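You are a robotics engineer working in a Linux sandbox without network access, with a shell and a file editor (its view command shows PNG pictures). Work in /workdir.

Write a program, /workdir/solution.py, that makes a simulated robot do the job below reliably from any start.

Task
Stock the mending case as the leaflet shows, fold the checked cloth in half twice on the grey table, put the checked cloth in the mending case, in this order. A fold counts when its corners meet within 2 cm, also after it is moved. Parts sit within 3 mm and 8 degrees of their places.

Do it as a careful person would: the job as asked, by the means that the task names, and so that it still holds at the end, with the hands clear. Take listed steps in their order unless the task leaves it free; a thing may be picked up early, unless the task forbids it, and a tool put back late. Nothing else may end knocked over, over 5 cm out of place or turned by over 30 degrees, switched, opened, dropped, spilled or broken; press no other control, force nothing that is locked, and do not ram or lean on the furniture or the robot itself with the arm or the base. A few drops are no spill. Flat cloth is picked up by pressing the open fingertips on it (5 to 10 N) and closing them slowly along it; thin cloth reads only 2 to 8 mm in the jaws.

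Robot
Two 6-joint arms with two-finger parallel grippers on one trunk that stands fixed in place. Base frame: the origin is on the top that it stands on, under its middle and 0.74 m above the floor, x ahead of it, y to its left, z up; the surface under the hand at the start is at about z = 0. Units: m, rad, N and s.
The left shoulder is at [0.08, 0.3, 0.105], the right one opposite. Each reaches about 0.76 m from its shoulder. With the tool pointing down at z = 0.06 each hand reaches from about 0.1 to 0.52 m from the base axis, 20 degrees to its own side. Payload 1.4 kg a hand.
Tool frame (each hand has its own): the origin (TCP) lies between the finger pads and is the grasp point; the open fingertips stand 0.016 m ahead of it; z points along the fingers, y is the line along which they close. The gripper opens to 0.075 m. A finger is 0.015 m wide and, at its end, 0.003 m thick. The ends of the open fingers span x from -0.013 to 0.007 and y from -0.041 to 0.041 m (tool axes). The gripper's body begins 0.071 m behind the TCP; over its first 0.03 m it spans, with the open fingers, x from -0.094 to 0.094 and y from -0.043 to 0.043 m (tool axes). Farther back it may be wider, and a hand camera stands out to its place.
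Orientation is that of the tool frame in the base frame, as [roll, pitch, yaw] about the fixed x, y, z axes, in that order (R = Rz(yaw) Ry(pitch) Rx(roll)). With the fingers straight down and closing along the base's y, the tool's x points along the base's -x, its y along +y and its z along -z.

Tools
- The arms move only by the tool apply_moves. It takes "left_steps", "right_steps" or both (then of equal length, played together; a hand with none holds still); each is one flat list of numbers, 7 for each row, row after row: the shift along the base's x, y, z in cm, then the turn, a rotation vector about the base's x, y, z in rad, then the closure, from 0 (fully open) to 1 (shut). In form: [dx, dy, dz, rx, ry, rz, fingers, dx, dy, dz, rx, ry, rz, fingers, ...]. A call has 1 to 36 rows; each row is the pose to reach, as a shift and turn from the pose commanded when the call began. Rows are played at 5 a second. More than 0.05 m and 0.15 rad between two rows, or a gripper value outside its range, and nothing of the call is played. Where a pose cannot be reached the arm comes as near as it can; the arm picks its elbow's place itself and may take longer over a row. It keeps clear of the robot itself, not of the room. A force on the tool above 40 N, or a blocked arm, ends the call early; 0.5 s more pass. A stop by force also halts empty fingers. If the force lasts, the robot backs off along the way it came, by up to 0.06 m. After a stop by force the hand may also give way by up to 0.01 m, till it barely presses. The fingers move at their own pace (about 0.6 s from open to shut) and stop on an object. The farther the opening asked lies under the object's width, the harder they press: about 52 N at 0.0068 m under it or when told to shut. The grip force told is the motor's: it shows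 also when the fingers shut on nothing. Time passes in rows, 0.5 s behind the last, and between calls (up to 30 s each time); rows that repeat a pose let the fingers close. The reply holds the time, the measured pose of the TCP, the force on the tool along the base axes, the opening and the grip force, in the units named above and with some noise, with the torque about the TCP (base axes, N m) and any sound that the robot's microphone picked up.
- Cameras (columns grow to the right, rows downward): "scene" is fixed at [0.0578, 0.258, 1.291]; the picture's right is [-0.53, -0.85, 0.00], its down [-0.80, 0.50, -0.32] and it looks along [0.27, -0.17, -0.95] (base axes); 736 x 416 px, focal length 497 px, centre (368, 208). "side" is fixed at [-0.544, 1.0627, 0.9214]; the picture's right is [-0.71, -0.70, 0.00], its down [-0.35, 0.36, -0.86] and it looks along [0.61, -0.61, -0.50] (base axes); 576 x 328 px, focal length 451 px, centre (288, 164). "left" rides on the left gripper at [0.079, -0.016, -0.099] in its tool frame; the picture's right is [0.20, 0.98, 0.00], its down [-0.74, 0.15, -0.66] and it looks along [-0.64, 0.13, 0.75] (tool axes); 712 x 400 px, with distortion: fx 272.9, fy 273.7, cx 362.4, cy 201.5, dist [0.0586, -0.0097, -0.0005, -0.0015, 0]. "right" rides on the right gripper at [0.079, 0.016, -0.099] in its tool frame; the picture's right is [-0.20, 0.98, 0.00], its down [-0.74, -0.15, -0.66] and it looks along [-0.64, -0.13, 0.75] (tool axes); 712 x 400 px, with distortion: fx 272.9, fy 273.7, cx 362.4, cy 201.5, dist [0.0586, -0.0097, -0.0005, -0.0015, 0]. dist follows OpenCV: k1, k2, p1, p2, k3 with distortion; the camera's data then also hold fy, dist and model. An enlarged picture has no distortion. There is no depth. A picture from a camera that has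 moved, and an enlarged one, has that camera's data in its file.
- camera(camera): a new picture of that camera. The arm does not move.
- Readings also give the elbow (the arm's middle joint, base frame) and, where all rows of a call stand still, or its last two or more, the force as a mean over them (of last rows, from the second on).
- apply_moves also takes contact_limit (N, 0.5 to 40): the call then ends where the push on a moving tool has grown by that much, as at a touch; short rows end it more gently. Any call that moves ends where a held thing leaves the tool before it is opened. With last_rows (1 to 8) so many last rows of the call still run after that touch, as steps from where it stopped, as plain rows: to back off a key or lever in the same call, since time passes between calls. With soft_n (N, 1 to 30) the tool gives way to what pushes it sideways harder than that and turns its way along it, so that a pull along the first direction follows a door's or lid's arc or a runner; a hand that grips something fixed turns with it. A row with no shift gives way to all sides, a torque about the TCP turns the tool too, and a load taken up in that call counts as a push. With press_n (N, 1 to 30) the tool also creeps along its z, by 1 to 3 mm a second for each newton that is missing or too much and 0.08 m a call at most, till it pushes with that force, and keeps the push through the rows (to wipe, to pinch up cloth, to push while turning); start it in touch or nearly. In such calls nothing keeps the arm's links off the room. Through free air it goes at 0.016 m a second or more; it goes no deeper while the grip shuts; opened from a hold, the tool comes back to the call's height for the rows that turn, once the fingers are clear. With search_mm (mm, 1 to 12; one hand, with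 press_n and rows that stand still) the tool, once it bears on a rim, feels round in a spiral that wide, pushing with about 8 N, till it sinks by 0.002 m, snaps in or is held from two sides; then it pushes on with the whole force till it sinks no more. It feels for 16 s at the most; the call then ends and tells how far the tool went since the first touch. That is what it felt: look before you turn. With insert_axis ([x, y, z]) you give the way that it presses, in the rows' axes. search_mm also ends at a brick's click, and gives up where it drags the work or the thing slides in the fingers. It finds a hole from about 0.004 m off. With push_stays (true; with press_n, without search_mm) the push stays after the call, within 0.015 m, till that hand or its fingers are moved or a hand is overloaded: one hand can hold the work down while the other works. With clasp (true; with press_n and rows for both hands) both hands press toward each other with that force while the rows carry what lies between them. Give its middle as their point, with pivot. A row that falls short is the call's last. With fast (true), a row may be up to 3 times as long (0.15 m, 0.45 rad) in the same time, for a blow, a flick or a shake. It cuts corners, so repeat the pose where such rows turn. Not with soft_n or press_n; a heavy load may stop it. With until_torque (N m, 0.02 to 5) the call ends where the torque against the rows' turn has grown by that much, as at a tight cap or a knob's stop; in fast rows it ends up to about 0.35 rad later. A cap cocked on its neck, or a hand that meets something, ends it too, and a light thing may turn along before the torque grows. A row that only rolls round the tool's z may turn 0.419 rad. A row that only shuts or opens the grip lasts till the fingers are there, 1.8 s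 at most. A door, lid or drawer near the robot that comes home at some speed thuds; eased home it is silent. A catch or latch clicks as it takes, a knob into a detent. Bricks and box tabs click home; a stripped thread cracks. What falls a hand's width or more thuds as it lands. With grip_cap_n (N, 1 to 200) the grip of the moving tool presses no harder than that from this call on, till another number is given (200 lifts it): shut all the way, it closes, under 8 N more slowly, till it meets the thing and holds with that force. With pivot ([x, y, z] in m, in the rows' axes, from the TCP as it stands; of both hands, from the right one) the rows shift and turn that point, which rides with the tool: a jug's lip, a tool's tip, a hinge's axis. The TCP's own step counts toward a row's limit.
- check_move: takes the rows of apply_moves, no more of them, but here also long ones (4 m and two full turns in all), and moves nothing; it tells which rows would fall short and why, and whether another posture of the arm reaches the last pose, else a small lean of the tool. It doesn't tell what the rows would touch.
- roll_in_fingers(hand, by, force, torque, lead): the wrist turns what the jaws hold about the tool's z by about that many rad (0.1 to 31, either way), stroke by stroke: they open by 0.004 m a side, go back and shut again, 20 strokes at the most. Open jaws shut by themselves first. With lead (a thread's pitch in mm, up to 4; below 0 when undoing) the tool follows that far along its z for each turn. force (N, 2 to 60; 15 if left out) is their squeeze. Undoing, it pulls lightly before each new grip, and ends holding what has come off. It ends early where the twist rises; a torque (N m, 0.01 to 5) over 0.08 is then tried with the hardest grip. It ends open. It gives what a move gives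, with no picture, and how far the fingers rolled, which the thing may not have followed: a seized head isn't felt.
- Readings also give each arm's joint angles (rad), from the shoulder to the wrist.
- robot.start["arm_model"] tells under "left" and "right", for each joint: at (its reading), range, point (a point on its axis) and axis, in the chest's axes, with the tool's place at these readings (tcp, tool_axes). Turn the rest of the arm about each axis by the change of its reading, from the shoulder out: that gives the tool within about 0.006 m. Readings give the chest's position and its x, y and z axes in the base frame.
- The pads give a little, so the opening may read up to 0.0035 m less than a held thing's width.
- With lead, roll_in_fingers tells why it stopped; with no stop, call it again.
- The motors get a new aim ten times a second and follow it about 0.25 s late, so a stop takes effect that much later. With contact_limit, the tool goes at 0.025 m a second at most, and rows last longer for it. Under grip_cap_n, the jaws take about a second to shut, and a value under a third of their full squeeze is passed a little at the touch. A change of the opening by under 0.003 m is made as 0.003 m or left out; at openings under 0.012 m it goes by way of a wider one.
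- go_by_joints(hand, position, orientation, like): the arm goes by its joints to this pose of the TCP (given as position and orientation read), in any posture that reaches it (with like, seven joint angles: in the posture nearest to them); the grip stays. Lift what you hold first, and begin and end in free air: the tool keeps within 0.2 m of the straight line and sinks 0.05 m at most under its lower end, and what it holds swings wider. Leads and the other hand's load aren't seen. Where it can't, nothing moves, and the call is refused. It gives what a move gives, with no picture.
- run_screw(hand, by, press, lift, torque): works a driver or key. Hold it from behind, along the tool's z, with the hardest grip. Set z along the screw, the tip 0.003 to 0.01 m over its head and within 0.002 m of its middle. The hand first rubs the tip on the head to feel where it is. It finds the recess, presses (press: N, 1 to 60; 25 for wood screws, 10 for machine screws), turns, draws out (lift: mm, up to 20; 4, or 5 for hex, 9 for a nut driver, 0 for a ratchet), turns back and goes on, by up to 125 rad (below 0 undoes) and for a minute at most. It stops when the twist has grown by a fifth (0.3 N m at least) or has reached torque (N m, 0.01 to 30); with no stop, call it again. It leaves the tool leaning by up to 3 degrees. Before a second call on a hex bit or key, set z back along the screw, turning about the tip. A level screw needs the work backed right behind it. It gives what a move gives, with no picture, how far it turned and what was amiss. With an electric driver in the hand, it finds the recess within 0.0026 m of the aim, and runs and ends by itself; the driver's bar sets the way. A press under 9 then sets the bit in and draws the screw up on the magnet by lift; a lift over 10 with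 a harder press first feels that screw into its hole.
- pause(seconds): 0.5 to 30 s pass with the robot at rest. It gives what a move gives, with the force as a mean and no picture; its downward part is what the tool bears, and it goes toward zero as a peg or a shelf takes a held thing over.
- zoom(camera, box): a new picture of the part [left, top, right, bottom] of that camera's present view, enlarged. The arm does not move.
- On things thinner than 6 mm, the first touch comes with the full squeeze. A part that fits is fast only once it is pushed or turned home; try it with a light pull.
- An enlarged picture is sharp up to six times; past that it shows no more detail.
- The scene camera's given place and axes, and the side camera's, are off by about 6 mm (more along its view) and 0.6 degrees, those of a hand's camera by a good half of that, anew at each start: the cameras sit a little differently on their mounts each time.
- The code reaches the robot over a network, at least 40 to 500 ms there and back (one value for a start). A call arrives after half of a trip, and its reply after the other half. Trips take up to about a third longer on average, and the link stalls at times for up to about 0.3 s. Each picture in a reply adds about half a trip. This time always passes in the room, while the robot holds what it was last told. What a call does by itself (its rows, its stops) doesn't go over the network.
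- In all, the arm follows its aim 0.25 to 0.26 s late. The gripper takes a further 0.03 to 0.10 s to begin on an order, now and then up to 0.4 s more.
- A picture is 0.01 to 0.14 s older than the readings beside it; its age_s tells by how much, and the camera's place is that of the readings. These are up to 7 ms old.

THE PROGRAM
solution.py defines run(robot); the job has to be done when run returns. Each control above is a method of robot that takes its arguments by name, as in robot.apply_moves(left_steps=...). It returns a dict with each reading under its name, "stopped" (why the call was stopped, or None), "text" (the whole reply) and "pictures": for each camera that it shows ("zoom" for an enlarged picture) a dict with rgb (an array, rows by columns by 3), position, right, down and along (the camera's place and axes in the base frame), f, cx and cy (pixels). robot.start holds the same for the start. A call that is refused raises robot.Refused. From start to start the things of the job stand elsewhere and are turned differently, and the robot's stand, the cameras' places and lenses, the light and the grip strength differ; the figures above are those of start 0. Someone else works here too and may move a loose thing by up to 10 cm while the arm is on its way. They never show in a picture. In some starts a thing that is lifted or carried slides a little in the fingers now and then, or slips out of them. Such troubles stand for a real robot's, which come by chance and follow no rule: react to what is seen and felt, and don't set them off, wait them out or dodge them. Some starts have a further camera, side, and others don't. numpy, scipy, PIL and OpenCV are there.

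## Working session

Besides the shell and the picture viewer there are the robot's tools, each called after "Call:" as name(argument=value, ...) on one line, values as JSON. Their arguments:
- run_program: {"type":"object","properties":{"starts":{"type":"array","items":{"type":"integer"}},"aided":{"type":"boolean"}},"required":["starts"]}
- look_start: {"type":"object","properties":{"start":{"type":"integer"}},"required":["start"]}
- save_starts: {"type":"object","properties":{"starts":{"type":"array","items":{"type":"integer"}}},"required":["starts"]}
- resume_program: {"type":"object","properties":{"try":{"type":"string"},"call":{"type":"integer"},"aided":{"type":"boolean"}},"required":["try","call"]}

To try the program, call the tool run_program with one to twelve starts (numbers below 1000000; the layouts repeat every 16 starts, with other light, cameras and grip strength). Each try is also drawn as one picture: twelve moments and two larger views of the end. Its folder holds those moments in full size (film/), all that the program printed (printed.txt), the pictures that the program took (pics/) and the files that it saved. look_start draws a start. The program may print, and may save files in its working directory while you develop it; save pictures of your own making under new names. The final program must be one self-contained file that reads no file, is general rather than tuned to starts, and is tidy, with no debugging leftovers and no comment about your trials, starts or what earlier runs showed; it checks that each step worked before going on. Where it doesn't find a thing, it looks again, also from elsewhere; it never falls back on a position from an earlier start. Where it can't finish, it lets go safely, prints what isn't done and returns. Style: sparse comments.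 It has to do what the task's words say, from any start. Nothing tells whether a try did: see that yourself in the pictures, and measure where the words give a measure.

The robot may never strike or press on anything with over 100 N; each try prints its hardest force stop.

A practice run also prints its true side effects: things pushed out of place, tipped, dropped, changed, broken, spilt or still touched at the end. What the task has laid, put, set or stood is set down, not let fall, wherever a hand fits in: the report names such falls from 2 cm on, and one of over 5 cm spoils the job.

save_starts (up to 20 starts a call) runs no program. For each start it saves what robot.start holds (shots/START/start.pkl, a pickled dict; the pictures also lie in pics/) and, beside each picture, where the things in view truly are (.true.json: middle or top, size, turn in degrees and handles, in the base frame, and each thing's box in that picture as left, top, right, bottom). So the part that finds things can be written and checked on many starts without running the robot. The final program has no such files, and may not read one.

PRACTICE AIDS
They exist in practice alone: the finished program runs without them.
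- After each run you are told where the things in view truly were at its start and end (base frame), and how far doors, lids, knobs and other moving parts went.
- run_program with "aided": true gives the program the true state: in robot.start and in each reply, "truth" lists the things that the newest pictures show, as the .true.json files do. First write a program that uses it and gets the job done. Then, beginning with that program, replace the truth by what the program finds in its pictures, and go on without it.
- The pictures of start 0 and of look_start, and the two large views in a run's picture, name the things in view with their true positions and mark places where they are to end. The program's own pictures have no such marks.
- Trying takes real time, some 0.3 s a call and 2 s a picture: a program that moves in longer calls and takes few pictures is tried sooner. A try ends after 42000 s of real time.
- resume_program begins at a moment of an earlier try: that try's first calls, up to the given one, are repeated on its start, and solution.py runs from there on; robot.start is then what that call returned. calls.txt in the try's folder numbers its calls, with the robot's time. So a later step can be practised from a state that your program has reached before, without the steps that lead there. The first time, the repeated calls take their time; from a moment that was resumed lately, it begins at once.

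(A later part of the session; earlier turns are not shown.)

View /workdir/v/a.png

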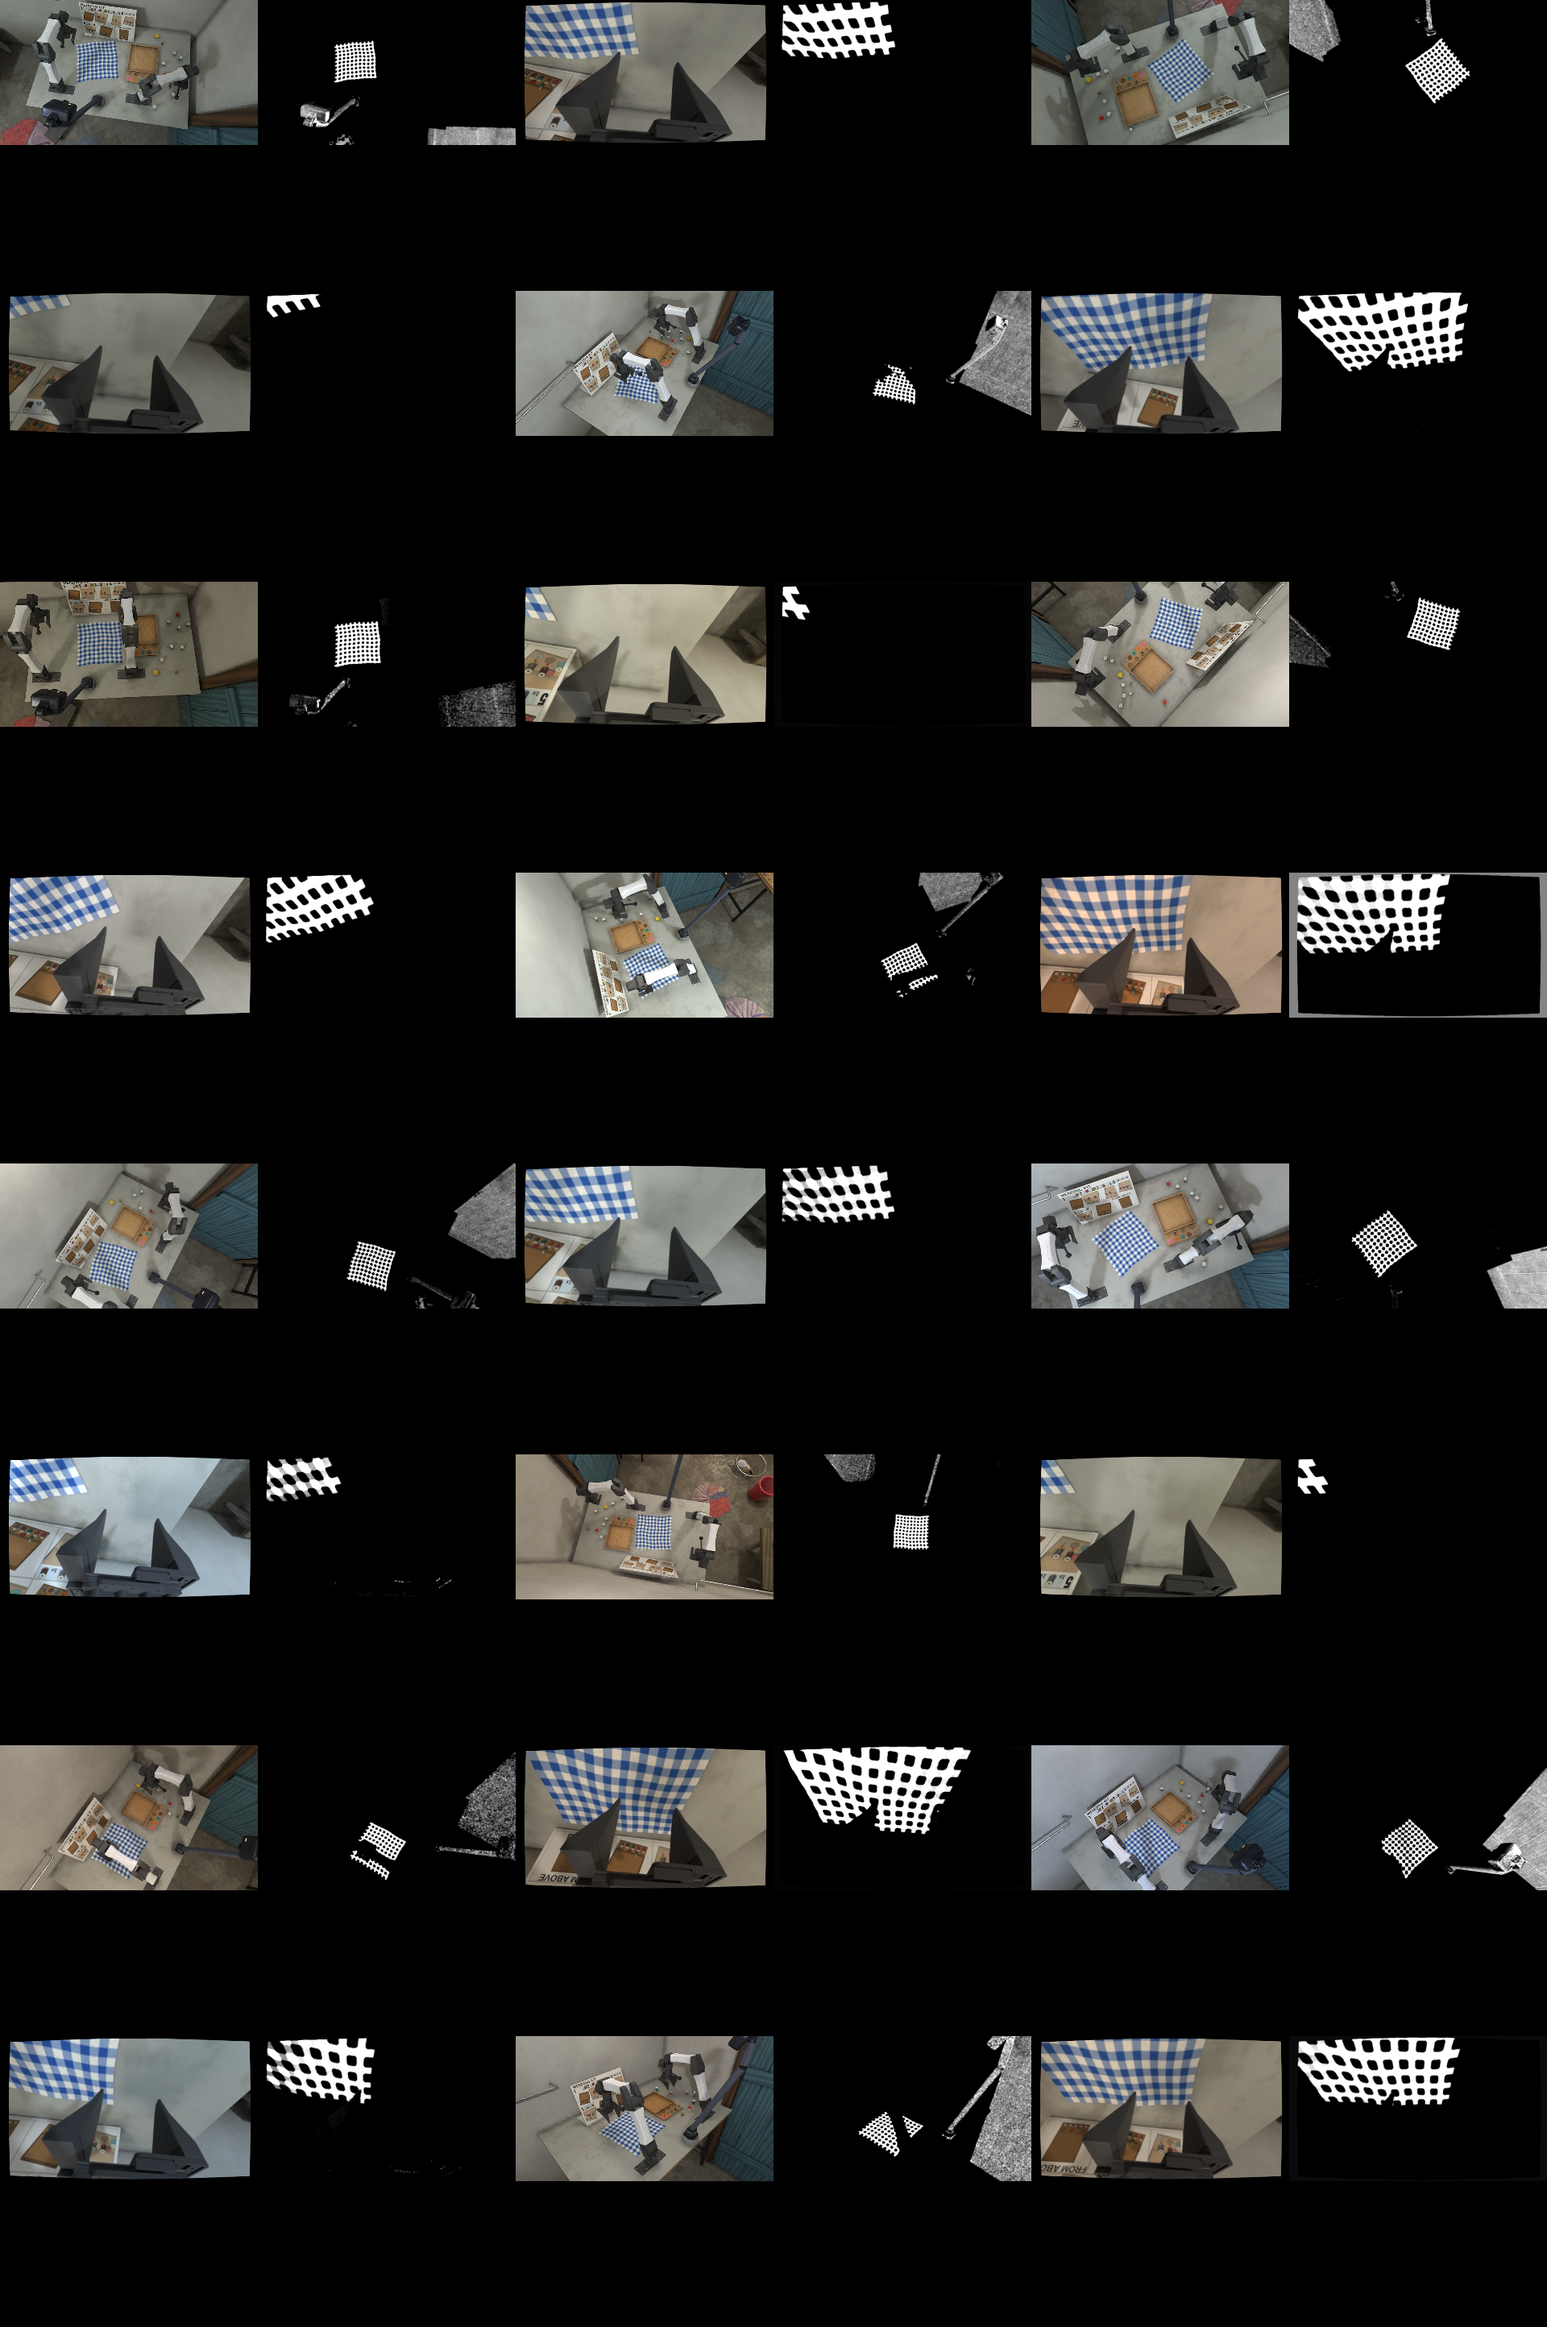

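```bash
cd /workdir && python3 - <<'E'
from ed import *
sub('1_geometry.py','''def links(root, joints):''','''def tip(tools):
    return place(tools) + TIP * tools[..., :3, 2]


def at_tip(points, matrices):
    return backed(pose(points, matrices), TIP)


def swung(tool, turns):
    """The tool turned about its fingertips."""
    return at_tip(tip(tool), rot(turns) @ tool[:3, :3])


def links(root, joints):''')
sub('2_vision.py',"    'blue': (-.6, .5, .55, .32, .2, 2),\n","")
sub('2_vision.py','''    def colour(self, name):
        if 'tint' not in self.maps:
            self.maps['tint'] = (tint(self.soft) - self.cast).astype(np.float32)
        if name not in self.maps:''','''    @cached_property
    def tints(self):
        return np.moveaxis(tint(self.soft) - self.cast, 2, 0).astype(np.float32)

    @cached_property
    def blueness(self):
        red, blue = self.tints
        return np.clip((blue - red - .06) / .1, 0, 1) * (blue > .03) * (self.soft.mean(2) > .15 * self.level)

    def colour(self, name):
        if name not in self.maps:''')
sub('2_vision.py','''            off = (((self.maps['tint'][..., 0] - red) / red_room) ** 2
                   + ((self.maps['tint'][..., 1] - blue) / blue_room) ** 2
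''','''            off = (((self.tints[0] - red) / red_room) ** 2 + ((self.tints[1] - blue) / blue_room) ** 2
''')
between('2_vision.py','    def grain(self):','    def edges(','''    @cached_property
    def grain(self):
        """Direction of the colour edges as a doubled angle, fading out where they are weak."""
        light = np.log(self.soft + 15)
        dx, dy = (cv2.Sobel(light, -1, *order) / 8 for order in ((1, 0), (0, 1)))
        sums = blur(np.dstack([(dx * dx - dy * dy).sum(2), 2 * (dx * dy).sum(2), (dx * dx + dy * dy).sum(2)]), .7)
        return sums[..., :2] / (sums[..., 2:] + .03 ** 2)

''')
sub('2_vision.py','view.grain()','view.grain')
sub('1_geometry.py','from itertools import product','from functools import cached_property\nfrom itertools import product')
sub('5_robot.py',"QUIVER = ","STIFFNESS = np.array([80, 80, 80, 10, 10, 10])\nQUIVER = ")
sub('5_robot.py','''            (mine, radii), (theirs, _) = self.bulk(joints[reached]), self.other.bulk(self.other.joints)
            near.append((norm(mine[:, :, None] - theirs) - radii - radii[:, None]).min((1, 2)))
''','''            near.append(self.apart(joints[reached], self.other.joints))
''')
sub('5_robot.py','''    def clearance(self, tools,''','''    def apart(self, joints, other_joints):
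        (mine, radii), (theirs, _) = self.bulk(joints), self.other.bulk(other_joints)
        return (norm(mine[..., None, :] - theirs[..., None, :, :]) - radii - radii[:, None]).min((-1, -2))

    def clearance(self, tools,''')
sub('5_robot.py','''    def set_opening(''','''    def pressing(self, tool, force):
        """The pose to command so that the soft joints press the fingertips down with this force."""
        joints = backward(self.root, tool)
        levers = (tip(forward(self.root, joints + 1e-4 * np.eye(6))) - tip(tool))[:, 2] / 1e-4
        return forward(self.root, joints - force * levers / STIFFNESS)

    def leaning(self, tools):
        """The poses, smoothly leant outward about the fingertips where they are out of reach."""
        leans, rows = np.arange(0, 1.2, .03), np.arange(len(tools))
        axes = np.cross(self.outward(tip(np.array(tools))), Z)
        needed = np.array([leans[self.reaches(swung(tool, np.outer(leans, axis)), .04).argmax()]
                           for tool, axis in zip(tools, axes)])
        needed = (needed - .05 * abs(rows[:, None] - rows)).max(1)
        return [swung(tool, lean * axis) for tool, lean, axis in zip(tools, needed, axes)]

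    def set_opening(''')
between('5_robot.py','    def stand_aside(','    def calibrate(','''    def stand_aside(self, points):
        """Leave the scene camera's sight of the points, and the room above them."""
        joints = np.array([[swing, *posture, 0, 0] for swing in span(1.8, .15) for posture in
                           ((-.5, .15, -.6), (-.9, .35, -.45), (-.3, -.3, -.7), (.1, .1, -.9))])
        tools = np.concatenate([[self.tool], forward(self.root, joints)])
        tools = tools[self.clearance(tools, held=self.held) > .03]
        eyes = place(self.rig.scene.frame), points.mean(0) + 9 * Z
        hidden = [sum(screened(points, eye, centres, radii + spare).mean() for eye, spare in zip(eyes, (.015, .08)))
                  for centres, radii in map(self.bulk, backward(self.root, tools))]
        tools = tools[np.argsort(np.array(hidden) + .002 * self.effort(tools))]
        if len(tools) and self.effort(tools[0]) > .01:
            self.go_to_any(tools)

''')
sub('5_robot.py','''    def look(self, points=None):
        """A view from the scene''','''    def carry(self, ways, step=.012):
        """Move the hands in step through their lists of poses."""
        rows = {arm: [arm.goal] for arm in ways}
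        for stops in zip(*ways.values()):
            count = max(len(line(rows[arm][-1], stop, step, .07)) for arm, stop in zip(ways, stops))
            for arm, stop in zip(ways, stops):
                rows[arm] += line(rows[arm][-1], stop, 1, PI, count)
        self.play({arm: (arm.leaning(tools[1:] + tools[-1:]), None) for arm, tools in rows.items()})

    def look(self, points=None):
        """A view from the scene''')
E
cat > src/7_cloth.py <<'E'


# -------------------------------------------------------- seeing the cloth

LAYER = .00105


def cloth_evidence(views, points):
    """Above zero where the views show blue at the points, below zero where they show none."""
    pixels = [view.project(points + 2 * LAYER * Z) for view in views]
    return sum((lookup(view.blueness, spots) - .2) * view.shows(spots) / view.eye[2] for view, spots in zip(views, pixels))


class Sheet:
    """The rectangle round the cloth, and the share of it that the cloth fills."""

    def __init__(self, frame, size, filled=1.):
        self.frame, self.size, self.filled = frame, np.array(size), filled
    def __repr__(self): return f'sheet {np.round(place(self.frame)[:2] * 1000)} {heading(self.frame[:3, 0]):.2f} {np.round(self.size * 1000)} {self.filled:.2f}'  #D

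    def points(self, spare=0.):
        return apply(self.frame, grid(*[np.linspace(-half, half, 12) for half in self.size / 2 + spare], [0]))

    def edges(self):
        """For each edge: a frame in its middle with x inward, and the cloth's length and width from there."""
        return [(self.frame @ pose(0 * Z, rot(i * PI / 2 * Z)) @ pose(-self.size[i % 2] / 2 * X), *np.roll(self.size, i))
                for i in range(4)]


def find_sheet(views, room):
    step = .0015
    along_x, along_y = span(TABLE_HALF[0], step), span(TABLE_HALF[1], step)
    points = apply(room.table, grid(along_x, along_y, [0])).reshape(len(along_x), -1, 3)
    blue = (cloth_evidence(views, points) > 0).astype(np.uint8)
    blue[blue > 0] = body_distance(points[blue > 0] + .01 * Z) > .01
    blue = cv2.morphologyEx(blue, cv2.MORPH_OPEN, np.ones((3, 3)))
    blue = cv2.morphologyEx(blue, cv2.MORPH_CLOSE, cv2.getStructuringElement(cv2.MORPH_ELLIPSE, (31, 31)))
    _, labels, stats, _ = cv2.connectedComponentsWithStats(blue)
    areas = np.r_[0, stats[1:, cv2.CC_STAT_AREA]] * step ** 2
    if areas.max() < .004:
        return None
    middle, size, degrees = cv2.minAreaRect(points[labels == areas.argmax(), :2].astype(np.float32))
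    return Sheet(planar(np.array([*middle, np.radians(degrees)])), size, areas.max() / np.prod(size))


def edge_offset(views, edge, reach=.025):
    """How far inward from this frame the cloth begins; None if it doesn't begin near."""
    across, along = span(reach + .008, .0005), span(.021, .001)
    profile = cloth_evidence(views, apply(edge, grid(across, along, [0]))).reshape(len(across), -1).sum(1)
    offset = across[np.cumsum(profile).argmin()]
    return offset if abs(offset) < reach and profile[across > offset].sum() > 0 else None


def fit_end(views, edge, width, depth, reach=.06):
    """The frame of the cloth's end near this edge, from no more than depth of it; None if it isn't there."""
    step, count = .001, 800
    local = grid(np.arange(-reach, depth, .0015), span(width / 2 + reach, .0015), [0])
    evidence = cloth_evidence(views, apply(edge, local))
    fits = []
    for turn in span(.35, .014):
        cells = np.floor((local @ rot(turn * Z))[:, :2] / step + count / 2).astype(int)
        sums = np.bincount(cells @ [count, 1], evidence, count ** 2).reshape(count, count)
        sums = sums[::-1].cumsum(0)[::-1].cumsum(1)
        inside = sums[:, round(width / step):] - sums[:, :-round(width / step)]
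        x, y = (np.array(np.unravel_index(inside.argmax(), inside.shape)) - count / 2) * step
        fits.append((inside.max(), edge @ pose(0 * Z, rot(turn * Z)) @ pose([x, y + step + width / 2, 0])))
    merit, found = max(fits, key=lambda fit: fit[0])
    dev('end fit', merit / max(evidence.clip(0).sum(), 1), (evidence > 0).sum(), level=2)  #D
    return found if (evidence > 0).sum() > 300 and merit > .6 * evidence.clip(0).sum() else None


# ----------------------------------------------------------------- folding

GATHER = {1: .03, 2: .032, 4: .03}
PRESS = 9
STRIP_PLACE = .31
TUNE = dict(tilt=0., height=.01, short=0., spread=.002, apex=.165)  #D


class Folder:
    """Folds the cloth and lays it in the case."""

    def __init__(self, rig):
        self.rig, self.room, self.sheet = rig, rig.room, None
        self.failures = 0

    def survey(self):
        """See all of the cloth, with a hand camera too where the scene camera's sight is blocked."""
        rig = self.rig
        area = self.sheet.points(.04) if self.sheet else self.room.free_spots(.05)
        views = []
        for attempt in range(5):
            if attempt < 2:
                for arm in rig.arms:
                    arm.stand_aside(area)
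                views = [rig.look(area + .3 * (area - area.mean(0)))]
            else:
                views.append(self.look_closer(area[cloth_evidence(views, area) == 0] if self.sheet else area))
            self.sheet = find_sheet(views, self.room)
            area = self.sheet.points(.015) if self.sheet else self.room.free_spots(.05)
            if self.sheet and (cloth_evidence(views, area) == 0).mean() <= .02 * attempt:
                dev_cloth(self.sheet)  #D
                return self.sheet
        raise Trouble('the cloth was not found')

    def look_closer(self, points):
        arm = self.rig.left if points[:, 1].mean() > 0 else self.rig.right
        tools = arm.viewpoints(points.mean(0), (.26, .42), 800, .03)
        tools = tools[tools[:, 2, 3] > .11]
        arm.go_to_any(tools[np.argsort(.01 * arm.effort(tools) - arm.sees(tools, points).mean(1))])
        return arm.look()

    def pinch_pose(self, arm, spot, facing):
        """The most upright tool pose that closes along the spot's x, and its cost."""
        leans = span(.7, .1)
        tools = at_tip(place(spot), hand_down(heading(spot[:3, 0]) + facing * PI / 2 + 0 * leans, leans))
        room = np.min([arm.clearance(each, .04, alone=True)
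                       for each in (shifted(tools, .01 * Z), backed(tools, .04))], 0)
        strain = np.maximum(-.62 - np.nan_to_num(backward(arm.root, tools)[:, 2]), 0)
        costs = abs(leans) + 10 * strain + 60 * np.maximum(.012 - room, 0) + 50 * ((room < .002) | ~arm.reaches(tools, .06))
        return tools[costs.argmin()], costs.min()

    def plan_fold(self, edge, length, offsets, outlook):
        """Cost, pinches and far edge of the best fold in which the hands hold the edge at these offsets."""
        plans = []
        starts = {(arm, facing): self.pinch_pose(arm, edge @ pose([.015, y, 0]), facing)
                  for arm, y in offsets.items() for facing in (1, -1)}
        for drag in np.arange(0, .17, .02):
            far = edge @ pose((length - drag) * X)
            ends = {(arm, facing): self.pinch_pose(arm, far @ pose([-.02, offsets[arm], 0]), facing)
                    for arm, facing in starts if starts[arm, facing][1] < 50}
            prospect = 2 * drag + outlook(far @ pose(-length / 2 * X))
            for keys in product(*[[key for key in ends if key[0] is arm] for arm in offsets]):
                cost = prospect + sum(starts[key][1] + ends[key][1] for key in keys)
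                if len(keys) == 2:
                    joints = [backward(key[0].root, np.array([starts[key][0], ends[key][0]])) for key in keys]
                    between = np.nan_to_num(keys[0][0].apart(*joints)).min()
                    cost += 20 * max(.03 - between, 0) + 50 * (between < .005)
                plans.append((cost, {key[0]: (starts[key][0], ends[key][0]) for key in keys}, far))
        return min(plans, key=lambda plan: plan[0], default=(np.inf, {}, edge))

    def pinch(self, tools, edge, width, layers):
        """Gather the edge between one fingertip on the cloth and one beside it.

        Returns how far along the edge from its middle each hand holds it.
        """
        rig, inward = self.rig, edge[:3, 0]
        gather = GATHER[layers] + .003 * min(self.failures, 3)
        opening = gather + .002 + .003 * layers
        for arm, tool in tools.items():
            arm.set_opening(opening)
            arm.travel(backed(tool, .04))
        views = {arm: arm.look() for arm in tools}
        edge = fit_end([*views.values(), rig.look(self.sheet.points(.04))], edge, width, .07)
        for arm, tool in tools.items():
            offset = edge_offset([views[arm]], pose(tip(tool) - .015 * inward, rot(heading(inward) * Z)))
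            dev('edge offset', offset)  #D
            if offset is None or edge is None:
                raise Trouble('the cloth has been moved')
            tools[arm] = swung(shifted(tool, (offset - .015 + gather - opening / 2) * inward),
                               (.01 + .02 * layers) * np.cross(inward, Z))
            arm.settle(shifted(tools[arm], (.004 + .003 * layers) * Z))
        rig.play({arm: ([arm.pressing(tool, PRESS * share) for share in (0, .3, .6, 1, 1)], None)
                  for arm, tool in tools.items()})
        openings = np.r_[np.linspace(opening, .012, 10)[1:], np.zeros(8)]
        for _ in range(4):
            shifts = np.outer(opening - np.maximum(openings, .012), inward) / 2
            try:
                rig.play({arm: ([arm.pressing(shifted(tool, shift), PRESS) for shift in shifts], openings)
                          for arm, tool in tools.items()}, grip_cap_n=200)
                break
            except Stopped as stop:
                # A ridge of cloth that gives way between the fingers is reported as a lost hold.
                if 'left the tool' not in str(stop):
                    raise
                openings = openings[openings < max(arm.gap for arm in tools)]
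        rig.play({arm: ([shifted(tool, shifts[-1] + height * (Z + .4 * inward)) for height in (0, .008, .016, .024, .024)], 0)
                  for arm, tool in tools.items()})
        dev('GAP', *[arm.gap * 1000 for arm in tools])  #D
        if min(arm.gap for arm in tools) < (2.8 if layers == 2 else 1.3) * LAYER:
            raise Trouble('the fingers did not catch the cloth')
        return {arm: apply(inverse(edge), tip(tool))[1] for arm, tool in tools.items()}, gather

    def let_go(self, arms, onward):
        """Open with the rear finger at rest, then stroke the pinched hem open with it."""
        openings = np.linspace(0, .03, 6)[1:]
        self.rig.play({arm: (shifted(arm.goal, np.outer(openings / 2, onward)), openings) for arm in arms})
        self.rig.carry({arm: [shifted(arm.goal, .025 * onward + height * Z) for height in (.012, .06)] for arm in arms}, .008)

    def fold(self, layers, choices, outlook):
        rig = self.rig
        plans = [(*self.plan_fold(edge, length, offsets, outlook), edge, length, width, extra)
                 for edge, length, width, offsets, extra in choices]
        cost, hands, far, edge, length, width, _ = min(plans, key=lambda plan: plan[0] + plan[-1])
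        dev('PLAN', cost, *[f'{arm.side[0]} {np.round(tip(np.array(tools))[:, :2], 2).tolist()}' for arm, tools in hands.items()])  #D
        if cost > 50:
            raise Trouble('the cloth is out of reach')
        offsets, gather = self.pinch({arm: start for arm, (start, _) in hands.items()}, edge, width, layers)

        def above(far, back, height, share):
            """The hands over the cloth, short of its far edge and partly turned to their last poses."""
            return {arm: at_tip(apply(far, [-back, offsets[arm] * (1 + TUNE['spread'] / .125), height]),
                                far @ inverse(edge) @ nudged(start, np.r_[0 * Z, share * rotvec(end @ inverse(start))]))
                    for arm, (start, end) in hands.items()}

        def go(*stops):
            rig.carry({arm: [stop[arm] for stop in stops] for arm in hands})

        go(above(far, .65 * length, .5 * length, .1), above(far, .45 * length, .39 * length, .4), above(far, .1, .08, .8))
        views = [arm.look() for arm in hands] + [rig.look(self.sheet.points(.04))]
        turned = pose(0 * Z, rot(PI * Z))
        seen = fit_end(views, far @ turned, width, .065)
        if seen is None:
            raise Trouble('the far edge of the cloth is not seen')
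        dev('far edge', place(inverse(far) @ seen) * 1000, heading((inverse(far) @ seen @ turned)[:3, 0]), apply(seen, [[0, width / 2, 0], [0, -width / 2, 0]]).ravel() * 1000); dev_cloth('near')  #D
        far = seen @ turned
        last = above(far, gather + TUNE['short'], TUNE['height'] + .002 * layers, 1)
        last = {arm: swung(tool, TUNE['tilt'] * far[:3, 1]) for arm, tool in last.items()}  #D
        go(above(far, gather + .02, .035, 1), last)
        [arm.look() for arm in hands]; dev_cloth('down'); dev('tips', *[tip(arm.tool) * 1000 for arm in hands])  #D
        self.let_go(hands, far[:3, 0])
        self.sheet = Sheet(far @ pose(-length / 4 * X), [length / 2, width])

    def first_fold(self):
        """Both hands bring the near edge to the far one or the far to the near."""
        choices = []
        for edge, length, width in self.sheet.edges():
            for inset in (.03, .04, .06, .08) if abs(edge[0, 0]) > .6 else ():
                leftward = np.sign(edge[1, 1]) * (width / 2 - inset)
                offsets = {self.rig.left: leftward, self.rig.right: -np.sign(leftward) * (width / 2 - min(inset, .04))}
                choices.append((edge, length, width, offsets, 10 * abs(inset - .04)))
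        self.fold(1, choices, lambda crease: 30 * abs(apply(crease, .085 * X)[0] - STRIP_PLACE))

    def second_fold(self):
        """One hand folds the strip away from the case, so that the closed edge faces the case."""
        tray = apply(self.room.case, TRAY_MIDDLE)
        edge, length, width = min(self.sheet.edges(), key=lambda each: norm(place(each[0]) - tray) - 5 * each[1])
        self.fold(2, [(edge, length, width, {arm: 0}, 0) for arm in self.rig.arms],
                  lambda crease: min(5, *(self.pinch_pose(self.rig.right, crease @ pose(.025 * X), facing)[1]
                                          for facing in (1, -1))))

    def stow(self):
        """Draw the folded cloth over the case's side wall by its closed edge."""
        rig, arm = self.rig, self.rig.right
        tray = self.room.case @ pose(TRAY_MIDDLE, rot(PI / 2 * Z))
        edge, length, width = max(self.sheet.edges(), key=lambda each: each[0][:3, 0] @ tray[:3, 0])
        goal = tray @ pose([GATHER[4] - length / 2, 0, .015])
        (start, _), (end, _) = min(([self.pinch_pose(arm, spot, facing) for spot in (edge @ pose(.015 * X), goal)]
                                    for facing in (1, -1)), key=lambda pair: pair[0][1] + pair[1][1])
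        offsets, _ = self.pinch({arm: start}, edge, width, 4)
        end = shifted(end, offsets[arm] * tray[:3, 1])
        way = [shifted(end, back * tray[:3, 0] + height * Z) for back, height in ((.2, .09), (.13, .08), (.025, .035), (0, 0))]
        rig.carry({arm: [shifted(arm.goal, .03 * (Z - edge[:3, 0])), *way]})
        arm.look(); dev_cloth('laid')  #D
        arm.set_opening(.035, 5)
        rig.carry({arm: [shifted(arm.goal, .06 * Z)]})
        self.sheet = Sheet(tray, [length, width])
E
cat >> src/dev_hooks.py <<'E'
def dev_cloth(tag):
    for c in D['truth']:
        if c['name'] == 'checked cloth':
            C = np.array(c['own_corners']) * 1000; d = np.sort(norm(C[:, None] - C)[np.triu_indices(4, 1)])
            dev('cloth', tag, str(np.round(C).astype(int).tolist()).replace(' ', ''), np.round(d[d < 120]).astype(int), c['top_z'], c['lies_open'])
E
cat > x/c4.py <<'E'
V={13:{},29:dict(tilt=.4),45:dict(height=.02),61:dict(spread=.005),77:dict(tilt=.6,height=.006),93:dict(height=.005)}
def run(robot):
  try:
    n,rig=ready(robot); TUNE.update(V.get(n,{})); f=Folder(rig)
    f.survey(); f.first_fold(); f.survey(); save_state(f,rig,'fold1'); f.second_fold(); f.survey(); save_state(f,rig,'fold2'); f.stow(); f.survey()
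  except Exception: dev('CRASH',traceback.format_exc()[-700:])
E
cat > t31.py <<'E'
from devlib import *
def dev_cloth(*a): pass
class Done(Exception): pass
for n in (0,1,2,3,5,9,12,14):
  st=state(f'014_start{n}/state_stocked.pkl'); rig=st.rig
  for i in [k for k in range(16) if abs(truecase(k)[1,3]-truecase(n)[1,3])<.06 and abs(truecase(k)[0,3]-truecase(n)[0,3])<.01 and (k==n or (n in(0,1,2) and k not in(3,5,9,12,14)))]:
    c=[t for t in truth(i) if t['name']=='checked cloth'][0]; C=np.array(c['corners']); lf=[t for t in truth(i) if 'leaflet' in t['name']][0]
    rig.room.case=truecase(i); rig.room.leaflet=pose([lf['centre'][0]-.06,lf['centre'][1],0])
    f=Folder(rig); f.sheet=Sheet(pose(flat(C.mean(0)),rot(heading(C[1]-C[0])*Z)),[.335,.335])
    last={}
    orig=f.plan_fold
    def pf(*a):
        r=orig(*a); last.setdefault('p',[]).append(r); return r
    f.plan_fold=pf
    def pinch(tools,edge,width,layers):
        p=[p for p in last.pop('p') if p[1] and all(np.allclose(p[1].get(a,[np.eye(4)])[0],t) for a,t in tools.items())][0] if layers<4 else None
        if p: f.sheet=Sheet(p[2]@pose(-.083*X),[.16,width]); print('   leans',[np.round(np.arcsin(np.array(t)[:,2,0]),1).tolist() for t in p[1].values()],'drag',np.round(.335-norm(place(p[2])-place(edge)),2))
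        else: print('   stow',[ (tip(t).round(2),np.round(np.arcsin(t[2,0]),1)) for t in tools.values()])
        raise Done
    f.pinch=pinch; print('layout',i); t0=time.time()
    for s in (f.first_fold,f.second_fold,f.stow):
        with suppress(Done): s()
print(time.time()-t0)
E
python3 t31.py | paste -sd' ' | sed 's/layout/\n/g' | tr -s ' ' | sed 's/, /,/g'
```

```text
 0 PLAN 0.8126 l [[0.24,0.38],[0.38,0.37]] r [[0.22,0.11],[0.36,0.1]] leans [[0.0,0.0],[-0.1,-0.3]] drag 0.16 PLAN 0.28 l [[0.3,0.09],[0.31,0.25]] leans [[0.0,0.0]] drag 0.14 stow [(array([0.3 ,0.12,0. ]),np.float64(-0.3))] 
 6 PLAN 1.0513 l [[0.24,0.37],[0.38,0.38]] r [[0.25,0.1],[0.39,0.1]] leans [[0.0,0.0],[0.0,-0.4]] drag 0.16 PLAN 0.44 l [[0.32,0.08],[0.32,0.26]] leans [[0.0,0.0]] drag 0.12 stow [(array([0.32,0.14,0. ]),np.float64(-0.4))] 
 15 PLAN 52.7173 l [[0.17,0.26],[0.36,0.29]] r [[0.2,0.05],[0.4,0.08]]Traceback (most recent call last):
  File "/workdir/t31.py", line 22, in <module>
    with suppress(Done): s()
                         ~^^
  File "/workdir/src/7_cloth.py", line 232, in first_fold
    self.fold(1, choices, lambda crease: 30 * abs(apply(crease, .085 * X)[0] - STRIP_PLACE))
    ~~~~~~~~~^^^^^^^^^^^^^^^^^^^^^^^^^^^^^^^^^^^^^^^^^^^^^^^^^^^^^^^^^^^^^^^^^^^^^^^^^^^^^^^
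  File "/workdir/src/7_cloth.py", line 197, in fold
    raise Trouble('the cloth is out of reach')
devlib.Trouble: the cloth is out of reach
```

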